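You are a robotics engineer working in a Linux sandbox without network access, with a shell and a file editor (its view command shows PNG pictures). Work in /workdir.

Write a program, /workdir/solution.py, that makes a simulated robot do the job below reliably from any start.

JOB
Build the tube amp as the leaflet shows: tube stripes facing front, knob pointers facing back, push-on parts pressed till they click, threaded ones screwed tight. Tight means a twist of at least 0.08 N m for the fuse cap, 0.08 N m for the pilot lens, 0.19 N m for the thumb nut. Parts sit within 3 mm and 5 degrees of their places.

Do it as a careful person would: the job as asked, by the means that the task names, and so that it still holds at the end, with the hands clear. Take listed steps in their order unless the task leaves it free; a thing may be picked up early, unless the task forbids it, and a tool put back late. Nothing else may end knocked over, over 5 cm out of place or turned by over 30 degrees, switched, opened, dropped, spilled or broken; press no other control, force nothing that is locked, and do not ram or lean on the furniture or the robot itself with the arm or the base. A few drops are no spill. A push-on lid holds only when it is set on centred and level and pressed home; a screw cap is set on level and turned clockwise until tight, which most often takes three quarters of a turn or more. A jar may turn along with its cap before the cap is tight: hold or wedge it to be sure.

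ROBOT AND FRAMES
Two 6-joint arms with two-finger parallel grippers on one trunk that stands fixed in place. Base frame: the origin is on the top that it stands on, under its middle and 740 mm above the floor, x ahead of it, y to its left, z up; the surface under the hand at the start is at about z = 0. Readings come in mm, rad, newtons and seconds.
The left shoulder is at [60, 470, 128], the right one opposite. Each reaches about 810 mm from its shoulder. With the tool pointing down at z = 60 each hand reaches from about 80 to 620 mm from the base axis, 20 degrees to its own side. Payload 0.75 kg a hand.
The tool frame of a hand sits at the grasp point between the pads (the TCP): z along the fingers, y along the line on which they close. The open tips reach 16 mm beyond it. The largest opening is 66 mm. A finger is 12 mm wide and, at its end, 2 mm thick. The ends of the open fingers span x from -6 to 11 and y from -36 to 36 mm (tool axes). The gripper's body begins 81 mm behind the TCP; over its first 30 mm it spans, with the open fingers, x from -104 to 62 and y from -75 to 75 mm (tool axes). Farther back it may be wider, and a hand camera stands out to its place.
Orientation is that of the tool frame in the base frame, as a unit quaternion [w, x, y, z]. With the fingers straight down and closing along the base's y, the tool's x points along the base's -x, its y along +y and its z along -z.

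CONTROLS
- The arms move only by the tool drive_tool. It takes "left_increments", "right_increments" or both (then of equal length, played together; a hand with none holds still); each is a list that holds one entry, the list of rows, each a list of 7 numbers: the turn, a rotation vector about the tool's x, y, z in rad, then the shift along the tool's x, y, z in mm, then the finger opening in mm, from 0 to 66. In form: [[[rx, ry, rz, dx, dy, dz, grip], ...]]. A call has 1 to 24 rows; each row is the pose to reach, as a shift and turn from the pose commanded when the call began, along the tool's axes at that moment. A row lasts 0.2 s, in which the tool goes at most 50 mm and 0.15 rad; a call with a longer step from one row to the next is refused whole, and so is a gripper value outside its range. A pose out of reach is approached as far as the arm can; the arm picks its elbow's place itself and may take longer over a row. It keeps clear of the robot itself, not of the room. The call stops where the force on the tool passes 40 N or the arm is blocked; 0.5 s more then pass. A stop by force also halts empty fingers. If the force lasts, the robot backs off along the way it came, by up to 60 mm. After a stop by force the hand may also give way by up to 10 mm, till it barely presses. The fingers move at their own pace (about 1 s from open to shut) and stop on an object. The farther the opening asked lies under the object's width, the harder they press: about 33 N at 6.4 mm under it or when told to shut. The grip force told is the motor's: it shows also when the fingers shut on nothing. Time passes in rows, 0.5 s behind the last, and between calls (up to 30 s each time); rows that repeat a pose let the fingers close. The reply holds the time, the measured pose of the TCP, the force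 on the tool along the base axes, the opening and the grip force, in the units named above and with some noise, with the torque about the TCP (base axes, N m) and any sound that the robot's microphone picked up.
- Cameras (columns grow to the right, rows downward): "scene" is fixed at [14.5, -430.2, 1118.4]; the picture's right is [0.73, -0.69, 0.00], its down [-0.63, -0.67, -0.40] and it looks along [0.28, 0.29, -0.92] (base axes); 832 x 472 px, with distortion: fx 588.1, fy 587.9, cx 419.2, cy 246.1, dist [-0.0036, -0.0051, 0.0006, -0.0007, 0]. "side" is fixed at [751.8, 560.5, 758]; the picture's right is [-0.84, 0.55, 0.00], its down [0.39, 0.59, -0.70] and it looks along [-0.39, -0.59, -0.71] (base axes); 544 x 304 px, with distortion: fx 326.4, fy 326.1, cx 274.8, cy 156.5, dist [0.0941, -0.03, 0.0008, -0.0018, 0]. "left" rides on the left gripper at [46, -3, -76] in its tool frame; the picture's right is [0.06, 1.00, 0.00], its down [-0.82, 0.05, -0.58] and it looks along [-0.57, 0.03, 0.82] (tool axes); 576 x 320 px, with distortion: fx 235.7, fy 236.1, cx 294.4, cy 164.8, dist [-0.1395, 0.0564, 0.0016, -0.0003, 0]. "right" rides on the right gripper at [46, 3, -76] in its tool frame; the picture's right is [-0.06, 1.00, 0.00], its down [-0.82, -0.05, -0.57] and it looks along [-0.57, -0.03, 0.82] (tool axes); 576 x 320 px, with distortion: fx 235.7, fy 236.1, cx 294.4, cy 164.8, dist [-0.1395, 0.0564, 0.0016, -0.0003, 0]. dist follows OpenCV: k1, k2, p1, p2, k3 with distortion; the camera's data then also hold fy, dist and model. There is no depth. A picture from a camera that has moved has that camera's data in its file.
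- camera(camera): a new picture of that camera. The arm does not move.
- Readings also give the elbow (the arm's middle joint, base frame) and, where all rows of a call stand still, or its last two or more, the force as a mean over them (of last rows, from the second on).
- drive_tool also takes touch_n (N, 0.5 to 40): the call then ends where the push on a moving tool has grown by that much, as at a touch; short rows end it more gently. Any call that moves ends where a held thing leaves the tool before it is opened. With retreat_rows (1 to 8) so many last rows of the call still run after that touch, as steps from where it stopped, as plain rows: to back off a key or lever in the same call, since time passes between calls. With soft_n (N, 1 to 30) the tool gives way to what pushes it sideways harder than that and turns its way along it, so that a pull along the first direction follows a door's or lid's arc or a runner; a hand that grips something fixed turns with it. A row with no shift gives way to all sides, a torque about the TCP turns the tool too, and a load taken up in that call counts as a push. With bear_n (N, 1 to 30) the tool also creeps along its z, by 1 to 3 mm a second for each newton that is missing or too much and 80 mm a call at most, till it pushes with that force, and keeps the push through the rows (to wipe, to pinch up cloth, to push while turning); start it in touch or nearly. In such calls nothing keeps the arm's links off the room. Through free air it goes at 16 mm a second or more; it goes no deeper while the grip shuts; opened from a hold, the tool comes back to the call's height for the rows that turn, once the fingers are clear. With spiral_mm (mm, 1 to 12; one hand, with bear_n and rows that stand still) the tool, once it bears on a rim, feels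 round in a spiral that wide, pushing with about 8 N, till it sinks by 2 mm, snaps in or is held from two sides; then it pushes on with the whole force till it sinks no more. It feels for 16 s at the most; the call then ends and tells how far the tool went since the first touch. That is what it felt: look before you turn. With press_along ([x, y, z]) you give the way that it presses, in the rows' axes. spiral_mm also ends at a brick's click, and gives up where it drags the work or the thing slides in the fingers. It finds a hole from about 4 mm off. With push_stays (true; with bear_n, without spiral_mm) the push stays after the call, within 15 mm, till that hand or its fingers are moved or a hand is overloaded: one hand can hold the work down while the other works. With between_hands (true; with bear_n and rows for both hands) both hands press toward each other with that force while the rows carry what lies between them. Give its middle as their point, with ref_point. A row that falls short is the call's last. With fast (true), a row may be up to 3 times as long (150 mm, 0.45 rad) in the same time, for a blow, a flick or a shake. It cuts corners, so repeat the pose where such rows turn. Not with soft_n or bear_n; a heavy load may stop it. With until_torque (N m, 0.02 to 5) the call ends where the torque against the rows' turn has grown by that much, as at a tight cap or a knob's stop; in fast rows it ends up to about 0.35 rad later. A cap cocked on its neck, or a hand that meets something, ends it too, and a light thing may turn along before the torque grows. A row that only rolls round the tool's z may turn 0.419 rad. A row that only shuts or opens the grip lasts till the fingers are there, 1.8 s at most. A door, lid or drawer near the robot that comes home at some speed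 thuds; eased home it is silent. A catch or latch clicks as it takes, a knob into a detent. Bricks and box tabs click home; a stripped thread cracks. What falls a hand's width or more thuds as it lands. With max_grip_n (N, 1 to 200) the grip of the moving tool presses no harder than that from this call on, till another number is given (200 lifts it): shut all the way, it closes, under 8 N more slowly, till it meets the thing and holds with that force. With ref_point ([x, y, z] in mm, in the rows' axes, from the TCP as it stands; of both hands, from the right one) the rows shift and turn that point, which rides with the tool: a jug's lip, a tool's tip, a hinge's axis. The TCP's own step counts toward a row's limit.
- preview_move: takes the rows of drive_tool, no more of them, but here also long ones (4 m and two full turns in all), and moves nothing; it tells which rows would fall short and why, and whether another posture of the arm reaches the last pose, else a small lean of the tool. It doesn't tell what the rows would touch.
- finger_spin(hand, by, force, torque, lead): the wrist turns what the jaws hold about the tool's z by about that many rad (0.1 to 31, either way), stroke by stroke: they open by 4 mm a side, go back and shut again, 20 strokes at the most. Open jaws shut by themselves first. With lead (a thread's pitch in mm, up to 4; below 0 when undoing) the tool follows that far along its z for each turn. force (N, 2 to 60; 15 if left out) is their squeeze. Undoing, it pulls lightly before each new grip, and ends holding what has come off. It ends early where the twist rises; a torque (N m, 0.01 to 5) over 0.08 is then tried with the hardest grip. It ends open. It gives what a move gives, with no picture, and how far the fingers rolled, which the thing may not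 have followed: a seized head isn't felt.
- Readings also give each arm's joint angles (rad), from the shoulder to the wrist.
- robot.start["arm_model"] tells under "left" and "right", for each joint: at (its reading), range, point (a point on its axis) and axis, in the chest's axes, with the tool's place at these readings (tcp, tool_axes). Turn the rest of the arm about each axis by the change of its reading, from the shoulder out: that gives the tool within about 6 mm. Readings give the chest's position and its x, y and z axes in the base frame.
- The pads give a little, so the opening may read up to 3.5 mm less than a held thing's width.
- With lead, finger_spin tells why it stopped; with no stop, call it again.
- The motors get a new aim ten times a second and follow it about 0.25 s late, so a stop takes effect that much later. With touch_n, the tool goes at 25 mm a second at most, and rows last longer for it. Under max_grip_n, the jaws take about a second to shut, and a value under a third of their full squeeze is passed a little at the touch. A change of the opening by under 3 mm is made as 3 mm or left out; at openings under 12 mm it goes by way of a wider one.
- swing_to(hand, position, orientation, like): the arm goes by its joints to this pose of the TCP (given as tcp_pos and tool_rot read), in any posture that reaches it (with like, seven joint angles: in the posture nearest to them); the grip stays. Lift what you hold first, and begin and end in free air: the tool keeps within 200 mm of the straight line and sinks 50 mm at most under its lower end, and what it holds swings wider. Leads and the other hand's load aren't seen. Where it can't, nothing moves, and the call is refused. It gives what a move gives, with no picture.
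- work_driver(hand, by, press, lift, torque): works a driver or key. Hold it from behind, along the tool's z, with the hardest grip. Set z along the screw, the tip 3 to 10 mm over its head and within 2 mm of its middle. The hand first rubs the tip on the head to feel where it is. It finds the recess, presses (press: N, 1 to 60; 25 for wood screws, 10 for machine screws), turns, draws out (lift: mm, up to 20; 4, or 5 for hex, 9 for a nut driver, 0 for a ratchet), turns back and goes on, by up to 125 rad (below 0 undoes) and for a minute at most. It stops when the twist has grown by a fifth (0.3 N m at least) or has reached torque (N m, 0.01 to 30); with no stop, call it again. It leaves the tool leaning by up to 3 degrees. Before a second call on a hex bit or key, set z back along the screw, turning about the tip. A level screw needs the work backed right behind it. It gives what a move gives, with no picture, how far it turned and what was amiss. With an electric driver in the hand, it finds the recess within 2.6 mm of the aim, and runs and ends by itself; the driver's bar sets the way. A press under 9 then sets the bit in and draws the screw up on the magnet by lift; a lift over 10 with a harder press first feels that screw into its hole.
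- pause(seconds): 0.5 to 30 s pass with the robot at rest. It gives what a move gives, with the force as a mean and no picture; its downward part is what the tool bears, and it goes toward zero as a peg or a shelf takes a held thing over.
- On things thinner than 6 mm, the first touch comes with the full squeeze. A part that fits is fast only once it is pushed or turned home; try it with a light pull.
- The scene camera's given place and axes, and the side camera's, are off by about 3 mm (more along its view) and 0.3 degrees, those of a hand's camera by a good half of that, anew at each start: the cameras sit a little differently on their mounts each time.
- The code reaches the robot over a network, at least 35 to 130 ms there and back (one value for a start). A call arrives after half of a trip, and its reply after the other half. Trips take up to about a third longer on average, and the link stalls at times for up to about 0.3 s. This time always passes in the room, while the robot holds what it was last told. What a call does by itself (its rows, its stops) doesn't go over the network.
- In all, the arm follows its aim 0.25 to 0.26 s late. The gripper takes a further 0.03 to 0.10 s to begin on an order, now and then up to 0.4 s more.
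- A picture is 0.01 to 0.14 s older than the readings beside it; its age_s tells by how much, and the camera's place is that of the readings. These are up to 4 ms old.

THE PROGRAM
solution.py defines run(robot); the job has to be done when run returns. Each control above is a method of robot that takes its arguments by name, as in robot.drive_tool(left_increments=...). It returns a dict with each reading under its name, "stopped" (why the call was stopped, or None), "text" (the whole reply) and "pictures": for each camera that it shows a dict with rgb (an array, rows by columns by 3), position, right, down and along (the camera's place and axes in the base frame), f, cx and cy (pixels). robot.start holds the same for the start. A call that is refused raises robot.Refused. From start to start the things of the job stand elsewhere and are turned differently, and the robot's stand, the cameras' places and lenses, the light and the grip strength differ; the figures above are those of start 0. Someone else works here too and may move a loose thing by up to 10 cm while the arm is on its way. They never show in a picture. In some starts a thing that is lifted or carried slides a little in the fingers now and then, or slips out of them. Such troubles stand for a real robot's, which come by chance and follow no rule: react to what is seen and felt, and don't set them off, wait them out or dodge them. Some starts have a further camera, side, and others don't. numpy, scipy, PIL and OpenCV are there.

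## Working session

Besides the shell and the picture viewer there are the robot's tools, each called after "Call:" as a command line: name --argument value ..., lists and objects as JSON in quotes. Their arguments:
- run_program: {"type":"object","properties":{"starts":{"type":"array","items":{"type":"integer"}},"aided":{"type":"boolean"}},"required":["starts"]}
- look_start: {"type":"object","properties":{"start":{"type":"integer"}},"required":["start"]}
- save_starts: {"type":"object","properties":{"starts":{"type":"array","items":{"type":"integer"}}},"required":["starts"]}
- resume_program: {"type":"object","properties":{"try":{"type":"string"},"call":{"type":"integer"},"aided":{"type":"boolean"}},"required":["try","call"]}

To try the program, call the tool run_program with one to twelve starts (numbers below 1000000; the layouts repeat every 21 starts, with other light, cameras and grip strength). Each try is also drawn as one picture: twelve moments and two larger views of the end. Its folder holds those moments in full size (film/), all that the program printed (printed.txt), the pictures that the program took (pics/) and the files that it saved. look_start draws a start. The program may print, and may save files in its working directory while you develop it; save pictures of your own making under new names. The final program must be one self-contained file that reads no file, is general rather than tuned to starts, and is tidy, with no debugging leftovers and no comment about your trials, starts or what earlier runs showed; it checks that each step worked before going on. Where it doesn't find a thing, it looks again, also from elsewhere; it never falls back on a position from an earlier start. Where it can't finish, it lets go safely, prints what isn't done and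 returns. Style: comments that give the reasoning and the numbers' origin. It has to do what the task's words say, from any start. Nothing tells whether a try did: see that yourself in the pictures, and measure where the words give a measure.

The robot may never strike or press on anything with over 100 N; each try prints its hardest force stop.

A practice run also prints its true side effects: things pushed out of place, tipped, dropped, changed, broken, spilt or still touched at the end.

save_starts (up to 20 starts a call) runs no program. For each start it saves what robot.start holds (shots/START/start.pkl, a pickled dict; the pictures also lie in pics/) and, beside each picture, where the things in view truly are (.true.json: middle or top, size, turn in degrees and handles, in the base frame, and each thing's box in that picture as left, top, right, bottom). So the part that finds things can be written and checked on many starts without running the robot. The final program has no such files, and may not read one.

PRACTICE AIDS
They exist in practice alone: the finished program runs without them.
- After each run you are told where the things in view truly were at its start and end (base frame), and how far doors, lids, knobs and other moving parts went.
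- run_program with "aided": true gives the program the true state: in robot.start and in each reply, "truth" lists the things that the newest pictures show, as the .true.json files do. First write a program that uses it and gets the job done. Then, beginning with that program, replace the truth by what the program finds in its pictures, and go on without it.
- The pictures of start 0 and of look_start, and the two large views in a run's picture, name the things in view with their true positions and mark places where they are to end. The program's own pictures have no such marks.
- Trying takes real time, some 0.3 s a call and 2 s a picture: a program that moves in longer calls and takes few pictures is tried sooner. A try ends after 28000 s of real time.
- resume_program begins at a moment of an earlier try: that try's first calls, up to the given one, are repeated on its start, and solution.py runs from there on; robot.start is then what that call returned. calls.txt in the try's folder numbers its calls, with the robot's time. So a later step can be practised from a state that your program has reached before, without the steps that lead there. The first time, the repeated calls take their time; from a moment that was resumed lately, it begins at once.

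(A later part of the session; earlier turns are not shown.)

```bash
cd /workdir && cat src/b_body.py && cat src/g_plan.py
```

```text
# ------------------------------------------------------------------------------------------------
# The arms' and hands' shape
# ------------------------------------------------------------------------------------------------

# Link lengths as in robot.start["arm_model"], taken at zero angles: the upper arm has a crank.
UPPER_ARM, CRANK, FOREARM, WRIST_TO_TCP = np.hypot(59.55, 300), np.arctan2(59.55, 300), 300.0, 199.8
JOINT_AXES = (Z, Y, Y, Z, Y, Z)
JOINT_LINKS = ((0, 0, 0), (0, 0, 0), (59.55, 0, 300), (0, 0, 200), (0, 0, 100), (0, 0, WRIST_TO_TCP))
# Inside the true ranges by about 0.12 rad, and away from the stretched elbow and the straight wrist.
JOINT_LOW = np.array([-2.0, -1.2, 0.45, -2.9, 0.22, -2.92])
JOINT_HIGH = np.array([2.0, 1.10, 2.9, 2.9, 2.08, 2.92])
HAND_DOWN = turn(Y, np.pi)
FULL_OPENING = 66.0
TIP, PAD = 16.0, 2.5  # the finger tips reach this far beyond the TCP, and their middle lies at this x

# A finger's sections from tip to root, measured in pictures of one hand taken by the other:
# z, x from, x to, and the inner and outer face counted from the tip's inner face.
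FINGER = np.array([[16, -4, 8, 0, 2], [0, -8, 13, 1, 8], [-14, -12, 17, 2.5, 14], [-34, -20, 22, 4, 22],
                   [-55, -29, 32, 6, 27], [-78, -24, 26, 6, 27]], float)


def joint_frames(shoulder, joints):
    """The frame after each joint; the last one is the tool's."""
    frames, frame = [], pose(shoulder)
    for i, (axis, link) in enumerate(zip(JOINT_AXES, JOINT_LINKS)):
        frame = frame @ pose(link) @ turn(axis, joints[..., i])
        frames.append(frame)
    return frames


def jacobian(shoulder, joints):
    """The tool's twist for a small turn of each joint."""
    frames = joint_frames(shoulder, joints)
    axes = np.array([frame[:3, :3] @ axis for frame, axis in zip(frames, JOINT_AXES)])
    levers = place_of(frames[-1]) - np.array([place_of(frame) for frame in frames])
    return np.hstack([axes, np.cross(axes, levers)]).T


def solve_joints(shoulder, tool):
    """Joint angles for the tool's poses with the elbow up and the wrist bent down; nan where out of reach."""
    x, y, z = np.moveaxis(place_of(tool) - WRIST_TO_TCP * axis_of(tool) - shoulder, -1, 0)
    out, far = np.hypot(x, y), np.sqrt(x * x + y * y + z * z)
    with np.errstate(invalid="ignore"):
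        lift = np.arctan2(out, z) - CRANK - np.arccos((UPPER_ARM ** 2 + far ** 2 - FOREARM ** 2) / (2 * UPPER_ARM * far))
        elbow = np.pi + CRANK - np.arccos((UPPER_ARM ** 2 + FOREARM ** 2 - far ** 2) / (2 * UPPER_ARM * FOREARM))
    waist = np.arctan2(y, x)
    m = turn(Y, -np.nan_to_num(lift + elbow)) @ turn(Z, -waist) @ tool
    return np.stack([waist, lift, elbow, np.arctan2(m[..., 1, 2], m[..., 0, 2]),
                     np.arccos(np.clip(m[..., 2, 2], -1, 1)), np.arctan2(m[..., 2, 1], -m[..., 2, 0])], -1)


def joint_slack(joints):
    """How far the tightest joint is inside its working range; below zero if it is outside."""
    return np.nan_to_num(np.minimum(joints - JOINT_LOW, JOINT_HIGH - joints).min(-1), nan=-1.0)


def finger_spheres():
    """One finger, filled with spheres: rows of x, y from the inner face, z and radius."""
    rows = []
    for z in (15, 12, 8, 3, -3, -11, -21, -33, -47, -64):
        x0, x1, inner, outer = (np.interp(z, FINGER[::-1, 0], FINGER[::-1, i]) for i in range(1, 5))
        radius = (outer - inner) / 2
        count = int(np.clip(np.ceil((x1 - x0) / (2 * radius)), 3, 4))
        rows += [(x, inner + radius, z, radius) for x in np.linspace(x0 + radius, x1 - radius, count)]
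    return np.array(rows)


FINGER_SPHERES = finger_spheres()
# Rail, hand camera, camera bracket opposite it and wrist, within the task's bounds of the gripper's body.
BODY_SPHERES = np.array([(x, y, -95, 19) for x in (-22, 11) for y in np.linspace(-60, 60, 7)]
                        + [(32, 0, -86, 12), (49, 0, -85, 15), (-50, 0, -116, 18), (-66, 0, -116, 20)]
                        + [(x, y, z, 17) for x, z in ((-88, -102), (-80, -124)) for y in (-9, 9)]
                        + [(0, 0, z, 37) for z in (-125, -150, -175, -200)], float)


def hand_spheres(opening):
    """The hand as spheres in tool axes: rows of x, y, z and radius."""
    finger = FINGER_SPHERES + [0, opening / 2, 0, 0]
    return np.vstack([finger, finger * [1, -1, 1, 1], BODY_SPHERES])


def arm_spheres(shoulder, joints):
    """Centres and radii of spheres that cover the forearm and the upper arm."""
    frames = joint_frames(shoulder, joints)
    root, elbow, wrist = (place_of(frames[i])[..., None, :] for i in (1, 2, 4))
    along = np.linspace(0, 1, 8)[:, None]
    return np.concatenate([root + along * (elbow - root), elbow + along * (wrist - elbow)], -2), np.full(16, 42.0)



# ------------------------------------------------------------------------------------------------
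# Choosing arm and grasp, and a place to set a part down on where no one grasp will do
# ------------------------------------------------------------------------------------------------

HOVER = 14.0  # how far a part or the finger tips stay above what they are to meet, till a picture has been taken
PUSH_GAP = 3.0  # how far behind a part the tips come down to push it


@dataclass
class Move:
    cost: float
    arm: Arm
    grasp: np.ndarray  # the tool's pose in the part's frame
    seat: Seat
    spin: np.ndarray  # the part's pose in the seat's frame
    stroke: float = 0.0  # how far the hand can then turn it clockwise


def rise_for(kind, frame, tools):
    """How far the open hand must go up for its tips to clear a part in this pose."""
    top = (apply(frame, kind.spheres[:, :3])[:, 2] + kind.spheres[:, 3]).max()
    return top + HOVER - (place_of(tools) + TIP * axis_of(tools))[..., 2]


def strokes(costs):
    """For each grasp: through how many spins the hand can turn on clockwise."""
    free, steps = np.isfinite(costs), 0
    for step in range(1, costs.shape[-1]):
        free = free & np.isfinite(np.roll(costs, step, -1))
        steps = steps + free
    return steps


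def links(first, second):
    """The cost of one grasp in two poses, by the part's spin in the second: spins x arms x grips x grasp's spins."""
    return np.array([first + np.roll(second, -spin, -1) for spin in range(first.shape[-1])])


def levelling(frame):
    """The spin about its axis from which grasps are tabled for a part in this pose, so that some close level."""
    return turn(Z, np.arctan2(-frame[2, 1], -frame[2, 0]) * (abs(frame[2, 2]) < 0.98))


class Planner:
    def __init__(self, cell):
        self.cell = cell
        self.snags = []  # the tool's poses where the present step has gone wrong before

    def shyness(self, tools):
        """A cost for being placed and turned like one of the snags, so that the next try is another one."""
        twists = [twist_between(snag, tools) / [0.6, 0.6, 0.6, 25, 25, 100] for snag in self.snags]
        return sum(1.5 * np.exp(-(twist ** 2).sum(-1)) for twist in twists)

    def costs(self, part, frame, depth=0.0, wanted=True):
        """What each grasp of the part in this pose costs, by arm, grip and spin. The cost is infinite where an arm
        can't come straight down to it, and grows with the hand's tilt and near things and joint limits."""
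        cell, kind = self.cell, part.kind
        tools = frame @ kind.grasps
        tilt, slant = angle_between(axis_of(tools), -Z), np.abs(tools[..., 2, 1])
        costs, solids = np.full((2, *tilt.shape), np.inf), cell.furniture + cell.things([part])
        for arm, cost, chosen in zip(cell.arms, costs, np.broadcast_to(wanted & (tilt < rad(68)) & (slant < 0.55), costs.shape)):
            heights = np.array([0, 0.3, 1])[:, None] * np.maximum(rise_for(kind, frame, tools[chosen]), depth + HOVER)
            joints = arm.joints_for(shift(z=heights) @ tools[chosen])
            slack, gap = joint_slack(joints).min(0), np.zeros(chosen.sum())
            free = (slack > 0) & (np.ptp(joints, axis=0).max(-1) < 1)
            for stage in joints[::-1]:
                gap[free] = cell.gaps(arm, stage[free], kind.opening, solids)
                free &= gap > 1
            cost[chosen] = np.where(free, 0.5 * (tilt[chosen] / rad(45)) ** 2 + (slant[chosen] / 0.35) ** 2
                                    + np.maximum(1 - gap / 6, 0) ** 2 + np.maximum(1 - slack / 0.2, 0) ** 2, np.inf)
        return costs + self.shyness(tools)

    def ease(self, part, frame):
        """The cost of the best grasp of the part in this pose."""
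        return self.costs(part, frame @ levelling(frame)).min()

    def seat_costs(self, part, seat, frame):
        """The costs in a socket count double, and a thread wants long strokes. Also gives those, in rad."""
        costs = 2 * self.costs(part, frame, seat.depth * (part.seat is None))
        # A camera that looks along a long part's axis sees neither its lower end nor how it leans.
        sights = apply(part.kind.grasps, [place_of(self.cell.arms[0].mount)])[..., 0, :]
        costs += (part.kind.height > 30) * 1.5 * np.maximum(1 - np.hypot(sights[..., 0], sights[..., 1]) / 60, 0)
        turns = strokes(costs) * 2 * np.pi / part.kind.spins
        return costs + (seat.torque > 0) * 2.5 / (turns + 0.3), turns

    def best(self, part, costs, seat, spins, turns=None):
        """The cheapest move among the links with these spins."""
        kind, costs = part.kind, costs[spins]
        costs = costs + self.cell.random.uniform(0, 0.05, costs.shape)  # so that a second try differs from the first
        spin, arm, grip, around = np.unravel_index(costs.argmin(), costs.shape)
        stroke = 0 if turns is None else turns[arm, grip, (around + spins[spin]) % kind.spins]
        return Move(costs.min(), self.cell.arms[arm], kind.grasps[grip, around], seat, kind.spun(spins[spin]), stroke)

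    def stopovers(self, part, pitch):
        """Free places for setting the part down with its axis at this angle from the vertical."""
        cell, kind, others = self.cell, part.kind, self.cell.obstacles([part])
        rings = [] if pitch else [ring for ring in cell.rings(kind) if kind.fits_among(cell.loose_solids([part]), ring.frame, 1)]
        if not pitch and kind.sections[0][2] < 0.3 * kind.core:  # it doesn't stand safely on its stem
            return rings
        places = cell.places(FIELD_X, FIELD_Y)
        reach = np.ones((int(kind.size / 2) + 3,) * 2)
        flat = cv2.erode(places[..., 2], reach) == cv2.dilate(places[..., 2], reach)
        places = places[::4, ::4][(flat & (places[..., 2] < PLATE))[::4, ::4]]
        room = np.min([solid.distance(places + 15 * Z) for solid in others], 0)
        out = np.array([norm(places - arm.shoulder, axis=1) for arm in cell.arms])
        merits = np.where((room > kind.size * np.sin(pitch) + 30) & (out.min(0) > 250), np.minimum(room, 90) - out.max(0) / 10, -np.inf)
        frames, yaws = [], np.arange(0, 360, 60 if np.sin(pitch) > 0.1 else 360)
        while np.isfinite(merits).any() and len(frames) < max(6 * len(yaws), 10):
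            place = places[merits.argmax()]
            merits[norm(places - place, axis=1) < 80] = -np.inf
            rests = turn(Z, rad(yaws + 30 * (len(frames) % 12 == 6))) @ turn(Y, pitch)
            frames += list(pose(place + kind.rest_height(pitch) * Z) @ rests @ shift(z=-kind.core))
        return rings + [Seat(kind, None, frame) for frame in frames]

    def plan(self, part, seat):
        """The next move: to the seat if a good grasp fits both ends, else to where the part can be taken anew."""
        kind, spins, level = part.kind, np.arange(part.kind.spins), levelling(part.frame)
        here = self.costs(part, part.frame @ level)
        there, turns = self.seat_costs(part, seat, seat.frame @ level)
        move = self.best(part, links(here, there), seat, spins[:1] if kind.marked else spins, turns)
        move.cost = move.cost if part.oriented else np.inf

        wanted = np.isfinite(here + np.zeros_like(there)).any(-1, keepdims=True) | np.isfinite(there).any(-1, keepdims=True)
        # Upright is best. What is upside down and hemmed in may first have to go to a freer place as it is.
        upright = np.full(here.shape, np.inf)
        for pitch, enough in ((0, 3), (np.pi / 2, 8), (angle_between(axis_of(part.frame), Z), 99)):
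            for stop in self.stopovers(part, pitch) if move.cost > enough else ():
                between = self.costs(part, stop.frame, stop.depth, wanted)
                onward = links(there, between).min((1, 2, 3))
                if not part.oriented:  # the mark must come round to the other side
                    onward = 4 + (stop.frame @ kind.spun(spins))[:, :3, 1] @ (part.frame @ level)[:3, 1] + 6 * pitch
                # Where two moves won't do either, the part should get upright, or to where it can be set upright.
                upright = upright if pitch else np.minimum(upright, between)
                detour = 20 + 3 * pitch + min(links(upright, between).min(), 5) / 2 + self.cell.random.uniform(0, 0.5)
                onward = np.minimum(onward if kind.marked else np.full(kind.spins, onward.min()), detour)
                way = self.best(part, links(here, between) + 1.5 + onward[:, None, None, None], stop, spins)
                move = min(move, way, key=lambda option: option.cost)
        if np.isinf(move.cost):
            raise Trouble(f"no way is found to bring the {kind.name} to its place")
        move.grasp, move.spin = level @ move.grasp, (level if move.seat is seat else np.eye(4)) @ move.spin @ inv(level)
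        return move

    def plan_stroke(self, part):
        """The grasp from which a threaded part can best be turned on."""
        costs, turns = self.seat_costs(part, part.seat, part.frame)
        move = self.best(part, costs[None], part.seat, [0], turns)
        if np.isinf(move.cost):
            raise Trouble(f"no arm can turn the {part.kind.name}")
        return move

    def plan_press(self, part, opening):
        """The pose in which the finger tips best stand on top of a seated part. Gives arm, pose and the point of touch."""
        cell, leans = self.cell, rad(np.arange(-60, 61, 10))
        points = np.array([(PAD - 6 * np.sign(lean), 0, TIP) for lean in leans])  # a leaning tip stands on its lower edge
        tools = (part.seat.frame @ shift(z=part.kind.height) @ turn(Z, rad(np.arange(0, 360, 15)))[:, None]
                 @ turn(Y, leans) @ HAND_DOWN @ pose(-points))
        options = []
        for arm in cell.arms:
            joints = arm.joints_for(shift(z=[0, 2 * HOVER])[:, None, None] @ tools)
            slack = joint_slack(joints).min(0)
            for at in zip(*np.nonzero(slack > 0)):
                gap = cell.gaps(arm, joints[0][at], opening, cell.furniture + cell.things([part]))
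                cost = 2 * leans[at[1]] ** 2 + max(1 - gap / 8, 0) ** 2 + max(1 - slack[at] / 0.3, 0) ** 2 + self.shyness(tools[at])
                options += [(cost, arm, tools[at], points[at[1]])] * bool(gap > 1)
        if not options:
            raise Trouble(f"no arm can press on the {part.kind.name}")
        return min(options, key=lambda option: option[0])[1:]

    def pushes(self, part, floor):
        """Ways and lengths by which the part can slide to where it is easier to take, the best first."""
        kind, (x, y, z) = part.kind, axis_of(part.frame)
        others = self.cell.obstacles([part]) + [board.solids()[0] for board in self.cell.boards if floor < BOARD_TOP]
        lengths, options = np.arange(0, 91, 5), []
        for step in range(8):
            way = turn(Z, np.arctan2(y, x) + step * np.pi / 4)[:3, 0]
            gaps = clearance(others, apply(pose(np.outer(lengths, way)) @ part.frame, kind.spheres[:, :3]), kind.spheres[:, 3])
            rolls = abs(z) < 0.2 and step % 4 > 0  # pushed from the side, what lies flat may roll anywhere
            for length in lengths[np.cumprod(gaps > min(gaps[0], 1) - 1.5) > 0][3::3]:
                ease = max(self.ease(part, pose(slid * way) @ part.frame) for slid in (length - 4, length + 2))
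                options.append((ease + length / 100 + 3 * rolls, way, length))
        return [option[1:] for option in sorted(options, key=lambda option: option[0]) if np.isfinite(option[0])]

    def plan_push(self, part):
        """A push with the shut finger tips that frees a wedged part. Gives the arm, the tool's first pose and the shift."""
        cell, arm, fingers = self.cell, self.cell.nearest_arm(part.core), hand_spheres(0)[:2 * len(FINGER_SPHERES)]
        x, y, floor = cell.places(*np.repeat(part.core[:2, None], 2, 1))[0, 0]
        solids, backs = cell.furniture + cell.things([part]), np.arange(8, part.kind.size + 40, 1.5)
        for way, length in self.pushes(part, floor)[:12]:
            # The hand's spin, its lean about x and y, its offset to the side and its lift are drawn at random, then round the best ones.
            draws, push = cell.random.normal(0, [2, 0.4, 0.4, 2, 8], (1200, 5)), (length + PUSH_GAP) * way
            for _ in range(4):
                # The lower the tips the better, but between a round part and a wall there is room only higher up.
                lifts = np.minimum(np.abs(draws[:, 4]), max(min(part.core[2] - floor, 16), 3))
                hands = (pose(np.outer(draws[:, 3], np.cross(Z, way)) + np.outer(lifts, Z), rotation(draws[:, 1:4] * [1, 1, 0]))
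                         @ turn(Z, draws[:, 0]))
                tools = pose((x, y, floor + 6) - np.outer(backs, way))[:, None] @ hands @ HAND_DOWN @ shift(-PAD, 0, -TIP)
                back = (clearance(part.solids(), apply(tools, fingers[:, :3]), fingers[:, 3]) > PUSH_GAP).argmax(0)
                tools = tools[back, np.arange(len(draws))]
                joints = arm.joints_for(pose([0 * Z, push / 2, push, 20 * Z, 60 * Z, push + 60 * Z])[:, None] @ tools)
                free = (joint_slack(joints).min(0) > 0.05) & (np.ptp(joints, axis=0).max(-1) < 1) & (back > 0)
                gap = np.full(len(draws), -99.0)
                gap[free] = cell.gaps(arm, joints[:, free], 0, solids).min(0)
                costs = (backs[back] / 10 + ((draws[:, 1:] / [1, 1, 6, 12]) ** 2).sum(1) + 6 * np.maximum(1 - gap / 6, 0) ** 2
                         + self.shyness(tools))
                draws = np.repeat(draws[np.argsort(costs)[:15]], 25, 0) + cell.random.normal(0, [0.15, 0.05, 0.05, 1, 1.5], (375, 5))
            if gap[costs.argmin()] > 1:
                return arm, tools[costs.argmin()], push
        raise Trouble(f"the fingers find no room at the {part.kind.name}")
```

```bash
cd /workdir && cat src/f_cell.py
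```

```text
# ------------------------------------------------------------------------------------------------
# The work cell: what stands where, and ways through it
# ------------------------------------------------------------------------------------------------

TABLE = box((-150, 900), (-900, 900), (-100, 0))
# The stretch of table that the arms can work on.
FIELD_X, FIELD_Y = (80, 580), (-580, 505)
HALVES = ((10, FIELD_Y[1]), (FIELD_Y[0], -10))  # the left arm's share of it and the right arm's
TALLEST = 110  # no loose part is higher: a tube in its ring reaches 103


def rod(start, end, radius):
    middle = aligned(pose(np.add(start, end) / 2), np.subtract(end, start))
    return Solid(middle, np.array([radius, radius, norm(np.subtract(end, start)) / 2]), True)


class Cell:
    def __init__(self, robot):
        self.robot = robot
        self.arms = [Arm(robot, side) for side in ("left", "right")]
        self.random = np.random.default_rng(1)
        # The scene camera's pole rises from the origin; each arm stands on a foot under its shoulder.
        self.furniture = [TABLE, cylinder(0, 0, (0, 90), 55), rod((0, 0, 50), robot.start["pictures"]["scene"]["position"], 35)]
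        self.furniture += [cylinder(*arm.shoulder[:2], zs, radius) for arm in self.arms for zs, radius in (((0, 25), 110), ((0, 130), 75))]
        self.chassis = Stand(CHASSIS, [CHASSIS_BODY, *CHASSIS_FITTINGS])
        self.boards = [Stand(TUBE_BOARD, [BOARD_BODY, *TUBE_BOARD_FITTINGS]), Stand(KNOB_BOARD, [BOARD_BODY, *KNOB_BOARD_FITTINGS])]
        self.leaflet = Stand(LEAFLET, [LEAFLET_BODY])
        self.seats, self.parts = chassis_seats(self.chassis), []
        self.unseen = [box(FIELD_X, FIELD_Y, (0, STUD_TOP)), box((480, 700), (-660, -170), (0, 300))]  # may hold things not yet found
        self.last_seen = {}  # by kind, where a missing part last was
        self.mistakes = []  # kind and place of what looked like a part only from afar

    def things(self, but=()):
        """The solids of all that stands on the table."""
        return [solid for thing in [self.chassis, *self.boards, self.leaflet, *self.parts] if thing not in but for solid in thing.solids()]

    def loose_solids(self, but=()):
        return [solid for part in self.parts if not part.seat and part not in but for solid in part.solids()]

    def solids(self, arm, but=()):
        """All that this arm must keep clear of."""
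        other = self.other(arm)
        joints = [place_of(frame) for frame in joint_frames(other.shoulder, other.joints)]
        links = [rod(joints[1], joints[2], 50), rod(joints[2], joints[4], 50), box((-105, 65), (-78, 78), (-230, TIP)).moved(other.tool)]
        return self.furniture + links + self.things([*but, arm.part])

    def gaps(self, arm, joints, opening, solids, load=None):
        """The least gap between the solids and the arm, its hand and its load (spheres in tool axes)."""
        spheres = hand_spheres(opening) if load is None else np.vstack([hand_spheres(opening), load])
        links, radii = arm_spheres(arm.shoulder, joints)
        return np.minimum(clearance(solids, apply(arm.tool_at(joints), spheres[:, :3]), spheres[:, 3]),
                          clearance(solids, links[..., 4:, :], radii[4:]))

    def route(self, arm, goal):
        """Joint angles, a row apart, on a free way to the goal. Ways grow from both ends, first upward and then
        at random, till two of them can be joined."""
        ends, solids = np.array([arm.joints, goal]), self.solids(arm)
        opening, load = (arm.width, arm.part.load) if arm.part else (max(arm.opening, arm.width), None)
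        outline = BODY_SPHERES[:, :3] if load is None else np.vstack([BODY_SPHERES, load])[:, :3]
        end_gaps = [(group, self.gaps(arm, ends, opening, group, load)) for group in (solids, self.unseen)]

        def leg(start, end):
            """Steps that move no part of the hand by much more than 12 mm."""
            points = apply(arm.tool_at(np.linspace(start, end, 13)), np.vstack([outline, TIP * Z]))
            return np.linspace(start, end, int(norm(np.diff(points, axis=0), axis=-1).max()) + 2)[1:]

        def free(start, end, boldness):
            """The hand strays some 10 mm from a fast path; near the ends it may be as close to things as it is there."""
            path = leg(start, end)
            allowance = 0.2 * (1 - boldness) * norm(place_of(arm.tool_at(path))[:, None] - place_of(arm.tool_at(ends)), axis=-1) - 1.5
            return all(np.all(self.gaps(arm, path, opening, group, load) >= np.minimum((gaps + allowance).min(1), 20 - 10 * boldness))
                       for group, gaps in end_gaps)

        def raised(joints, height):
            """The tool that much higher, or if that is out of reach, the wrist drawn in with its angles kept."""
            out = arm.joints_for(shift(z=height) @ arm.tool_at(joints))
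            if joint_slack(out) > 0 and np.abs(out - joints).max() < 0.8:
                return out
            return np.clip(joints + height / 400 * np.array([0, -1, 0, 0, np.cos(joints[3]), 0]), JOINT_LOW, JOINT_HIGH)

        def stops():
            trees = [[[end]] for end in ends]
            if free(*ends, 0):
                return ends
            for n in range(400):
                tree, others, boldness = trees[n % 2], trees[1 - n % 2], min(n / 150, 1)
                if n < 8:
                    way, stop = tree[-1], raised(tree[-1][-1], 45)
                else:
                    way = tree[self.random.integers(len(tree))]
                    stop = raised(way[-1], self.random.uniform(0, 80)) + self.random.normal(0, self.random.uniform(0.02, 0.4), 6)
                if joint_slack(stop) >= 0 and free(way[-1], stop, boldness):
                    tree.append(way + [stop])
                    for other in sorted(others, key=lambda other: norm(other[-1] - stop))[:4]:
                        if free(stop, other[-1], boldness):
                            return (tree[-1] + other[::-1])[::1 - 2 * (n % 2)]
            raise Trouble(f"no free way for the {arm.side} arm")

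        way = stops()
        path = np.vstack([leg(start, end) for start, end in zip(way, way[1:])])
        # Three steps make a row in the open, one near things.
        row = np.cumsum(1 / np.clip(self.gaps(arm, path, opening, solids, load) // 8, 1, 3) + 1e-6).astype(int)
        return path[np.r_[np.diff(row, prepend=0)[:-1] > 0, True]]

    def travel(self, arm, joints):
        stopped = arm.follow(self.route(arm, joints), rest=1)
        if stopped:
            raise Trouble(f"the {arm.side} arm was stopped on its way: {stopped}")

    def other(self, arm):
        return self.arms[1 - self.arms.index(arm)]

    def park(self, arm):
        """Beside its own foot an arm is out of the other's way and out of the scene camera's view of the table."""
        joints = arm.joints_for(shift(200, np.sign(arm.shoulder[1]) * 560, 300) @ HAND_DOWN)
        if np.abs(joints - arm.joints).max() > 0.15:
            self.travel(arm, joints)

    def viewpoints(self, arm, targets, distances, tilts, count=150):
        """Free postures that aim the hand's camera at one of the targets, from a distance and at an angle from
        straight above within these bounds. Gives their joint angles and camera poses."""
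        n, random = 8000, self.random
        about = turn(Z, random.uniform(0, 2 * np.pi, n))
        cameras = about @ turn(Y, rad(random.uniform(*tilts, n))) @ turn(Z, random.uniform(0, 2 * np.pi, n)) @ HAND_DOWN
        aim = cameras[:, :3, :3] @ unit(np.array([0, -0.25, 1]))  # the fingers cover part of the picture's lower half
        cameras[:, :3, 3] = random.choice(np.reshape(targets, (-1, 3)), n) - aim * random.uniform(*distances, (n, 1))
        joints = arm.joints_for(cameras @ inv(arm.mount))
        keep = np.flatnonzero(joint_slack(joints) > 0.03)[:3 * count]
        if len(keep):
            keep = keep[self.gaps(arm, joints[keep], arm.opening, self.solids(arm) + self.unseen) >= 18][:count]
        return joints[keep], cameras[keep]

    def look_from_best(self, arm, joints, merits):
        """Takes a picture from the posture of the highest merit, less a little for the way there."""
        for i in np.argsort(0.1 * np.abs(joints - arm.joints).max(1) - merits)[:8]:
            try:
                self.travel(arm, joints[i])
                return self.look(arm)
            except Trouble:
                continue
        raise Trouble(f"the {arm.side} arm finds no place to look from")

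    def look(self, arm):
        """A picture by the hand's camera. Where it shows the chassis, that tells the arm's errors and
        how far the chassis has slid: a Kalman update of both."""
        view, chassis = arm.picture(), self.chassis
        if arm.part:
            arm.part.move(arm.tool @ arm.part.hold)

        def seen_through_errors():
            """The twist of the chassis that the picture would show for each error and each slide."""
            lever = carried(place_of(chassis.frame) - place_of(arm.tool @ arm.mount))
            return np.hstack([-lever @ arm.error_slopes(), np.eye(6)]), lever

        slopes, lever = seen_through_errors()
        doubt, unmodelled = block_diag(arm.doubt, chassis.doubt), lever @ VIEW_ERROR @ lever.T
        prior = slopes @ doubt @ slopes.T + unmodelled
        found = fit(view, CHASSIS, chassis.frame, 2 * prior, self.things()[1:])
        # Right fits hit 60 to 90 percent of the marks, wrong ones under 40.
        view.tracked = found is not None and found.hits >= 40 and found.share >= 0.5
        if view.tracked:
            seen, noise = found.alone(chassis.frame, 2 * prior)
            noise += unmodelled + spread((0.25, 0.25, 0.05), 0.15)  # a model error, as for all things
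            seen, errors, frame, change = inv(view.frame) @ nudged(chassis.frame, seen), arm.errors, chassis.frame, np.zeros(24)
            for _ in range(2):
                slopes, _ = seen_through_errors()
                gain = doubt @ slopes.T @ inv(slopes @ doubt @ slopes.T + noise)
                change = gain @ (twist_between(chassis.frame, arm.tool @ arm.mount @ seen) + slopes @ change)
                arm.errors, chassis.frame = errors + change[:18], nudged(frame, change[18:])
            doubt = (np.eye(24) - gain @ slopes) @ doubt
            arm.doubt, chassis.doubt = doubt[:18, :18], doubt[18:, 18:]
            arm.locate(view)
            for part in self.parts:
                if part is arm.part:
                    part.move(arm.tool @ part.hold)
                elif part.seat:
                    part.move(chassis.frame @ inv(frame) @ part.frame)
        return view

    def slid(self):
        """Allows for the chassis having slid a little under a push."""
        self.chassis.doubt = self.chassis.doubt + spread((0, 0, 0.15), (0.4, 0.4, 0))

    def calibrate(self, arm):
        """Looks at the chassis from the postures that tell most about the arm's errors. Gives the views."""
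        targets = apply(self.chassis.frame, grid((-120, 120), (-70, 40), 10).reshape(-1, 3) + PLATE * Z)
        joints, _ = self.viewpoints(arm, targets, (170, 300), (0, 50))
        views = []
        while sum(view.tracked for view in views) < 7:  # after seven the next view is foreseen within 0.5 mm
            if len(views) > 14:
                raise Trouble(f"the {arm.side} camera does not make out the chassis")
            news = [np.linalg.slogdet(np.eye(6) + inv(4 * VIEW_ERROR) @ slopes @ arm.doubt @ slopes.T)[1]
                    for slopes in map(arm.error_slopes, joints)]
            views.append(self.look_from_best(arm, joints, 0.4 * np.array(news)))
            joints = joints[np.abs(joints - arm.joints).max(1) > 0.15]
        return views

    def survey(self, arm, xs, ys, times=3):
        """Takes pictures till the table within these bounds has been seen so many times from near, as far as the arm can."""
        def sighted(camera):
            """Marks the points that lie in the picture's upper part or between the fingers."""
            x, y, z = np.moveaxis((points - camera[..., None, :3, 3]) @ camera[..., :3, :3], -1, 0)
            steep = camera[..., None, 2, 3] > 0.62 * np.sqrt(x * x + y * y + z * z)
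            return steep & (z < 380) & (y > -0.62 * z) & (np.abs(x) < 1.1 * z) & ((y < -0.12 * z) | (y < 0.6 * z) & (np.abs(x) < 0.25 * z))

        points = self.places(xs, ys)[::5, ::5].reshape(-1, 3)
        points = points[clearance(self.obstacles(self.parts), points[:, None] + 10 * Z, 0) > 0]
        joints, cameras = self.viewpoints(arm, points, (210, 310), (0, 35), 300)
        sights, views = sighted(cameras), []
        wanted = times * sights.any(0).astype(float)
        while len(views) < 5 * times and len(joints) and (wanted > 0).mean() > 0.04:
            merits = (sights * wanted ** 2).sum(1)
            views.append(self.look_from_best(arm, joints, 3 * merits / merits.max()))
            wanted = np.maximum(wanted - sighted(views[-1].frame), 0)
            fresh = norm(place_of(cameras) - views[-1].eye, axis=1) > 70
            joints, cameras, sights = joints[fresh], cameras[fresh], sights[fresh]
        return views

    def scene_views(self):
        for arm in self.arms:
            self.park(arm)
        return [View(self.robot.camera(camera="scene")["pictures"]["scene"], "scene")]

    def get_to_know(self):
        """Finds chassis and boards in the scene camera's picture, learns the arms' errors and finds the parts."""
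        scene = self.scene_views()
        self.chassis.search(scene, (180, 480), (-200, 120))
        self.chassis.doubt = np.zeros((6, 6))  # it defines the world till it is touched
        self.boards[0].search(scene, (240, 440), (140, 360))
        self.boards[1].search(scene, (240, 440), (-480, -280))
        self.unseen[0] = box(FIELD_X, FIELD_Y, (0, TALLEST))
        views = []
        for arm, ys in zip(self.arms, HALVES):
            fresh = self.calibrate(arm) + self.survey(arm, FIELD_X, ys)
            self.park(arm)
            for view in fresh:
                arm.locate(view)
            views += fresh
        self.leaflet.search([view for view in views if view.eye[1] < -150], (460, 580), (-480, -340), (-16, 17))
        self.find_parts(KINDS.values(), views, FIELD_X, FIELD_Y)
        self.unseen = []
        lens = KINDS["pilot lens"]  # if it hides its dome, the fuse cap may have been taken for it
        if not all(self.inspect(part) for part in list(self.parts) if part.kind is lens):
            self.look_for(lens)

    def follow_stands(self):
        """Finds out by the scene camera whether someone has moved the chassis or a board, with all that is on it."""
        scene = self.scene_views()
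        for stand in (self.chassis, *self.boards):
            (x, y, _), yaw, moved = place_of(stand.frame), np.degrees(yaw_of(stand.frame)), Stand(stand.shape, stand.body)
            stayed = moved.search(scene, (x - 4, x + 4), (y - 4, y + 4), (yaw, yaw + 1))
            if moved.search(scene, (x - 112, x + 112), (y - 112, y + 112), (yaw - 40, yaw + 41)) > 1.3 * stayed:
                for part in self.parts:
                    if stand.solids()[0].distance(part.core * [1, 1, 0] + Z) < 0:
                        part.move(moved.frame @ inv(stand.frame) @ part.frame)
                stand.frame, stand.doubt = moved.frame, moved.doubt

    def missing(self, kind):
        return kind.count - sum(part.kind is kind for part in self.parts)

    def look_for(self, kind):
        """Surveys the table till no part of this kind is missing: first round the place where one was last seen."""
        areas, place = [(FIELD_X, FIELD_Y)], self.last_seen.pop(kind, None)
        if place is not None:  # it may have been moved by 100 mm, or have rolled
            areas.insert(0, (np.clip(place[0] + [-130, 130], *FIELD_X), np.clip(place[1] + [-130, 130], *FIELD_Y)))
        for xs, ys in areas:
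            if not self.missing(kind):
                return
            views, known = [], self.unseen
            self.unseen = known + [box(xs, ys, (0, TALLEST))]
            try:
                for arm, half in zip(self.arms, HALVES):
                    if np.ptp(np.clip(ys, *half)) > 10:
                        self.park(self.other(arm))
                        views += self.survey(arm, xs, np.clip(ys, *half))
            finally:
                self.unseen = known
            for _ in range(2 if xs is not FIELD_X else 4):
                for part in self.find_parts([kind], views, xs, ys) if self.missing(kind) else ():
                    self.inspect(part)

    def places(self, xs, ys):
        """A grid of the places within these bounds on which something may rest."""
        places = grid(xs, ys, 4)
        for stand in (*self.boards, self.chassis):
            body = stand.solids()[0]
            places[body.distance(places + Z) < 0, 2] = 2 * body.half[2]
        return places

    def rings(self, kind):
        """The seats in which the boards hold parts of this kind."""
        tubes, knobs = self.boards
        rings = {"small tube": (tubes, SMALL_RINGS, 10.5, 6), "power tube": (tubes, BIG_RINGS, 10, 14), "rectifier": (tubes, BIG_RINGS, 10, 14),
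                 "fuse cap": (knobs, [FUSE_RING], 8.7, 21), "pilot lens": (knobs, [LENS_RING], 9, 7), "guard": (knobs, [(0, -60)], 20, 0)}
        board, places, height, depth = rings.get(kind.name, (None, [], 0, 0))
        return [Seat(kind, board, shift(*at, height), (depth,) * (depth > 0), 2) for at in places]

    def sockets(self, kind):
        """All seats in which a loose part of this kind may stand."""
        return self.rings(kind) + [seat for seat in self.seats if seat.kind is kind and not seat.fast]

    def obstacles(self, but=()):
        """The solids in which no part can be: all but the tops that it may rest on."""
        fittings = [solid for board in self.boards for solid in board.solids()[1:]]
        return self.furniture[1:] + fittings + self.things([*but, *self.boards])

    def find_parts(self, kinds, views, xs, ys):
        """Adds the parts of these kinds that are missing from the list, as far as the views show them within the bounds. Gives them."""
        for stand in (*self.boards, self.leaflet):
            for view in views:
                if norm(view.eye - place_of(stand.frame)) < 450:
                    stand.refine(view, self.things([stand]))
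        places, known = self.places(xs, ys), len(self.parts)
        weights = view_weights(views, places + 15 * Z, self.things())

        def plausibility(kind, frame):
            """Parts are laid out on their board, and what has proved a mistake is tried again only for want of anything better."""
            core = apply(frame, [kind.core * Z])[0]
            astray = self.boards[kind.board].solids()[0].distance(core) > 130
            return 0.75 ** astray * 0.6 ** sum(kind is mistaken and norm(place - core) < 15 for mistaken, place in self.mistakes)

        for kind in filter(self.missing, kinds):
            homes = [seat.frame for seat in self.sockets(kind) if seat.part or seat not in self.seats]
            fixed = self.furniture + kind.apart_from(self.things([part for part in self.parts if not part.seat]), homes)
            found = seek(kind, views, places, weights, fixed + self.loose_solids(), homes, self.random)
            for score, frame in sorted(((score * plausibility(kind, frame), frame) for score, frame in found), key=lambda find: -find[0]):
                if self.missing(kind) and score > 0.25 and kind.fits_among(self.loose_solids(), frame, 5):
                    self.parts.append(Part(kind, frame))
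        return self.parts[known:]

    def look_closely(self, arm, part, earlier):
        """A picture of the part from near, from another side than the earlier ones and so that its ends and mark show."""
        joints, cameras = self.viewpoints(arm, part.core, (125, 190), (0, 66))
        eyes, others = place_of(cameras), [solid for solid in self.things([part]) if solid.half.min() > 5]

        def hidden(points, eyes):
            return np.array([np.any([solid.hides(points, eye, 3) for solid in others], 0) for eye in eyes], bool).reshape(len(eyes), len(points))

        def mark_shown(eyes):
            """For each eye and each spin of the part: whether the mark would show."""
            frames = part.frame @ turn(Z, rad(np.arange(0, 360, 15)))
            middles = apply(frames, [part.kind.shape.mark[:, :3].mean(0)])[:, 0]
            return part.kind.shape.shows_mark(apply(inv(frames), eyes), 0.45).T & ~hidden(middles, eyes) & (middles[:, 2] > part.core[2] - 45)

        sights = unit(eyes - part.core)
        apart = np.min([angle_between(sights, view.eye - part.core) for view in earlier] + [np.full(len(eyes), rad(55))], 0)
        slant = np.abs(np.sin(2 * angle_between(sights, axis_of(part.frame))))
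        covered = hidden(apply(part.frame, np.r_[part.kind.spheres[:, :3], [part.kind.core * Z]]), eyes).mean(1)
        merits = 2 * apart + slant - 4 * covered - norm(eyes - part.core, axis=1) / 150
        if isinstance(part.shape, Marked):
            merits += 1.5 * mark_shown(eyes)[:, 0]
        elif part.kind.marked:
            merits += 6 * (mark_shown(eyes) & ~mark_shown(np.reshape([view.eye for view in earlier], (-1, 3))).any(0)).mean(1)
        return self.look_from_best(arm, joints, merits)

    def nearest_arm(self, point):
        return min(self.arms, key=lambda arm: norm(point - arm.shoulder))

    def examine(self, part, views):
        """Finds the part's pose in close views. Gives its likeness plus the share of its edges that are hit, by how much
        it beats every quite different pose, and how clearly its mark shows."""
        kind, others = part.kind, self.things([part])
        places = self.places(*(part.core[:2, None] + [-8, 8]))
        solids = [TABLE] + kind.apart_from(others, [part.frame] + [seat.frame for seat in self.sockets(kind) if seat.holds(part)])
        found = seek(kind, views, places, view_weights(views, places + 15 * Z, others), solids, [part.frame], self.random)
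        score, frame = found[0]
        rival = max([other for other, way in found if axis_of(way) @ axis_of(frame) < 0.5], default=0)
        part.frame, part.doubt, part.shape = frame, spread(4, 2), kind.shape
        share = np.median([part.refine(view, others) or 0 for view in views])
        mark = part.find_mark(views, others) if kind.marked else 1
        if kind.marked and part.oriented:
            for view in views:
                part.refine(view, others)
        return score + share, score - rival, mark

    def inspect(self, part):
        """Takes close pictures till the part's pose is beyond doubt. Says whether it is there, and else drops it from the list."""
        arm = self.nearest_arm(part.core)
        self.park(self.other(arm))
        views = [self.look_closely(arm, part, [])]
        while len(views) < 5:
            views.append(self.look_closely(arm, part, views))
            score, lead, mark = self.examine(part, views)
            clear = lead > 0.05 and mark > 0.65 or len(views) > 3 and part.oriented
            if clear and score > part.kind.clutter + 0.15 or len(views) > 2 and score < 0.8:
                break
        if score < part.kind.clutter:
            self.mistakes.append((part.kind, part.core))
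        if self.is_twin(part, views, score):
            return False
        if score < part.kind.clutter:
            self.unseen += part.solids() if score > 0.85 else []  # something may be there all the same
            self.lose(part)
            return False
        part.straighten()
        part.sure = True
        return True

    def is_twin(self, part, views, score):
        """Whether the close views show the part's twin rather than itself. If so, the two change names in the list."""
        kind = KINDS.get(part.kind.twin)
        listed = [other for other in self.parts if other.kind is kind]
        if not kind or part.sure or any(other.sure for other in listed):
            return False
        twin, rest = part.taken_for(kind), [other for other in self.parts if other not in (part, *listed)]
        self.parts[self.parts.index(part)] = twin
        twin.sure = self.examine(twin, views)[0] > max(score, kind.clutter)
        self.parts = rest + ([twin] + [other.taken_for(part.kind) for other in listed] if twin.sure else [part] + listed)
        return twin.sure

    def lose(self, part):
        self.parts.remove(part)
        self.last_seen[part.kind], part.seat = part.core, None
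```

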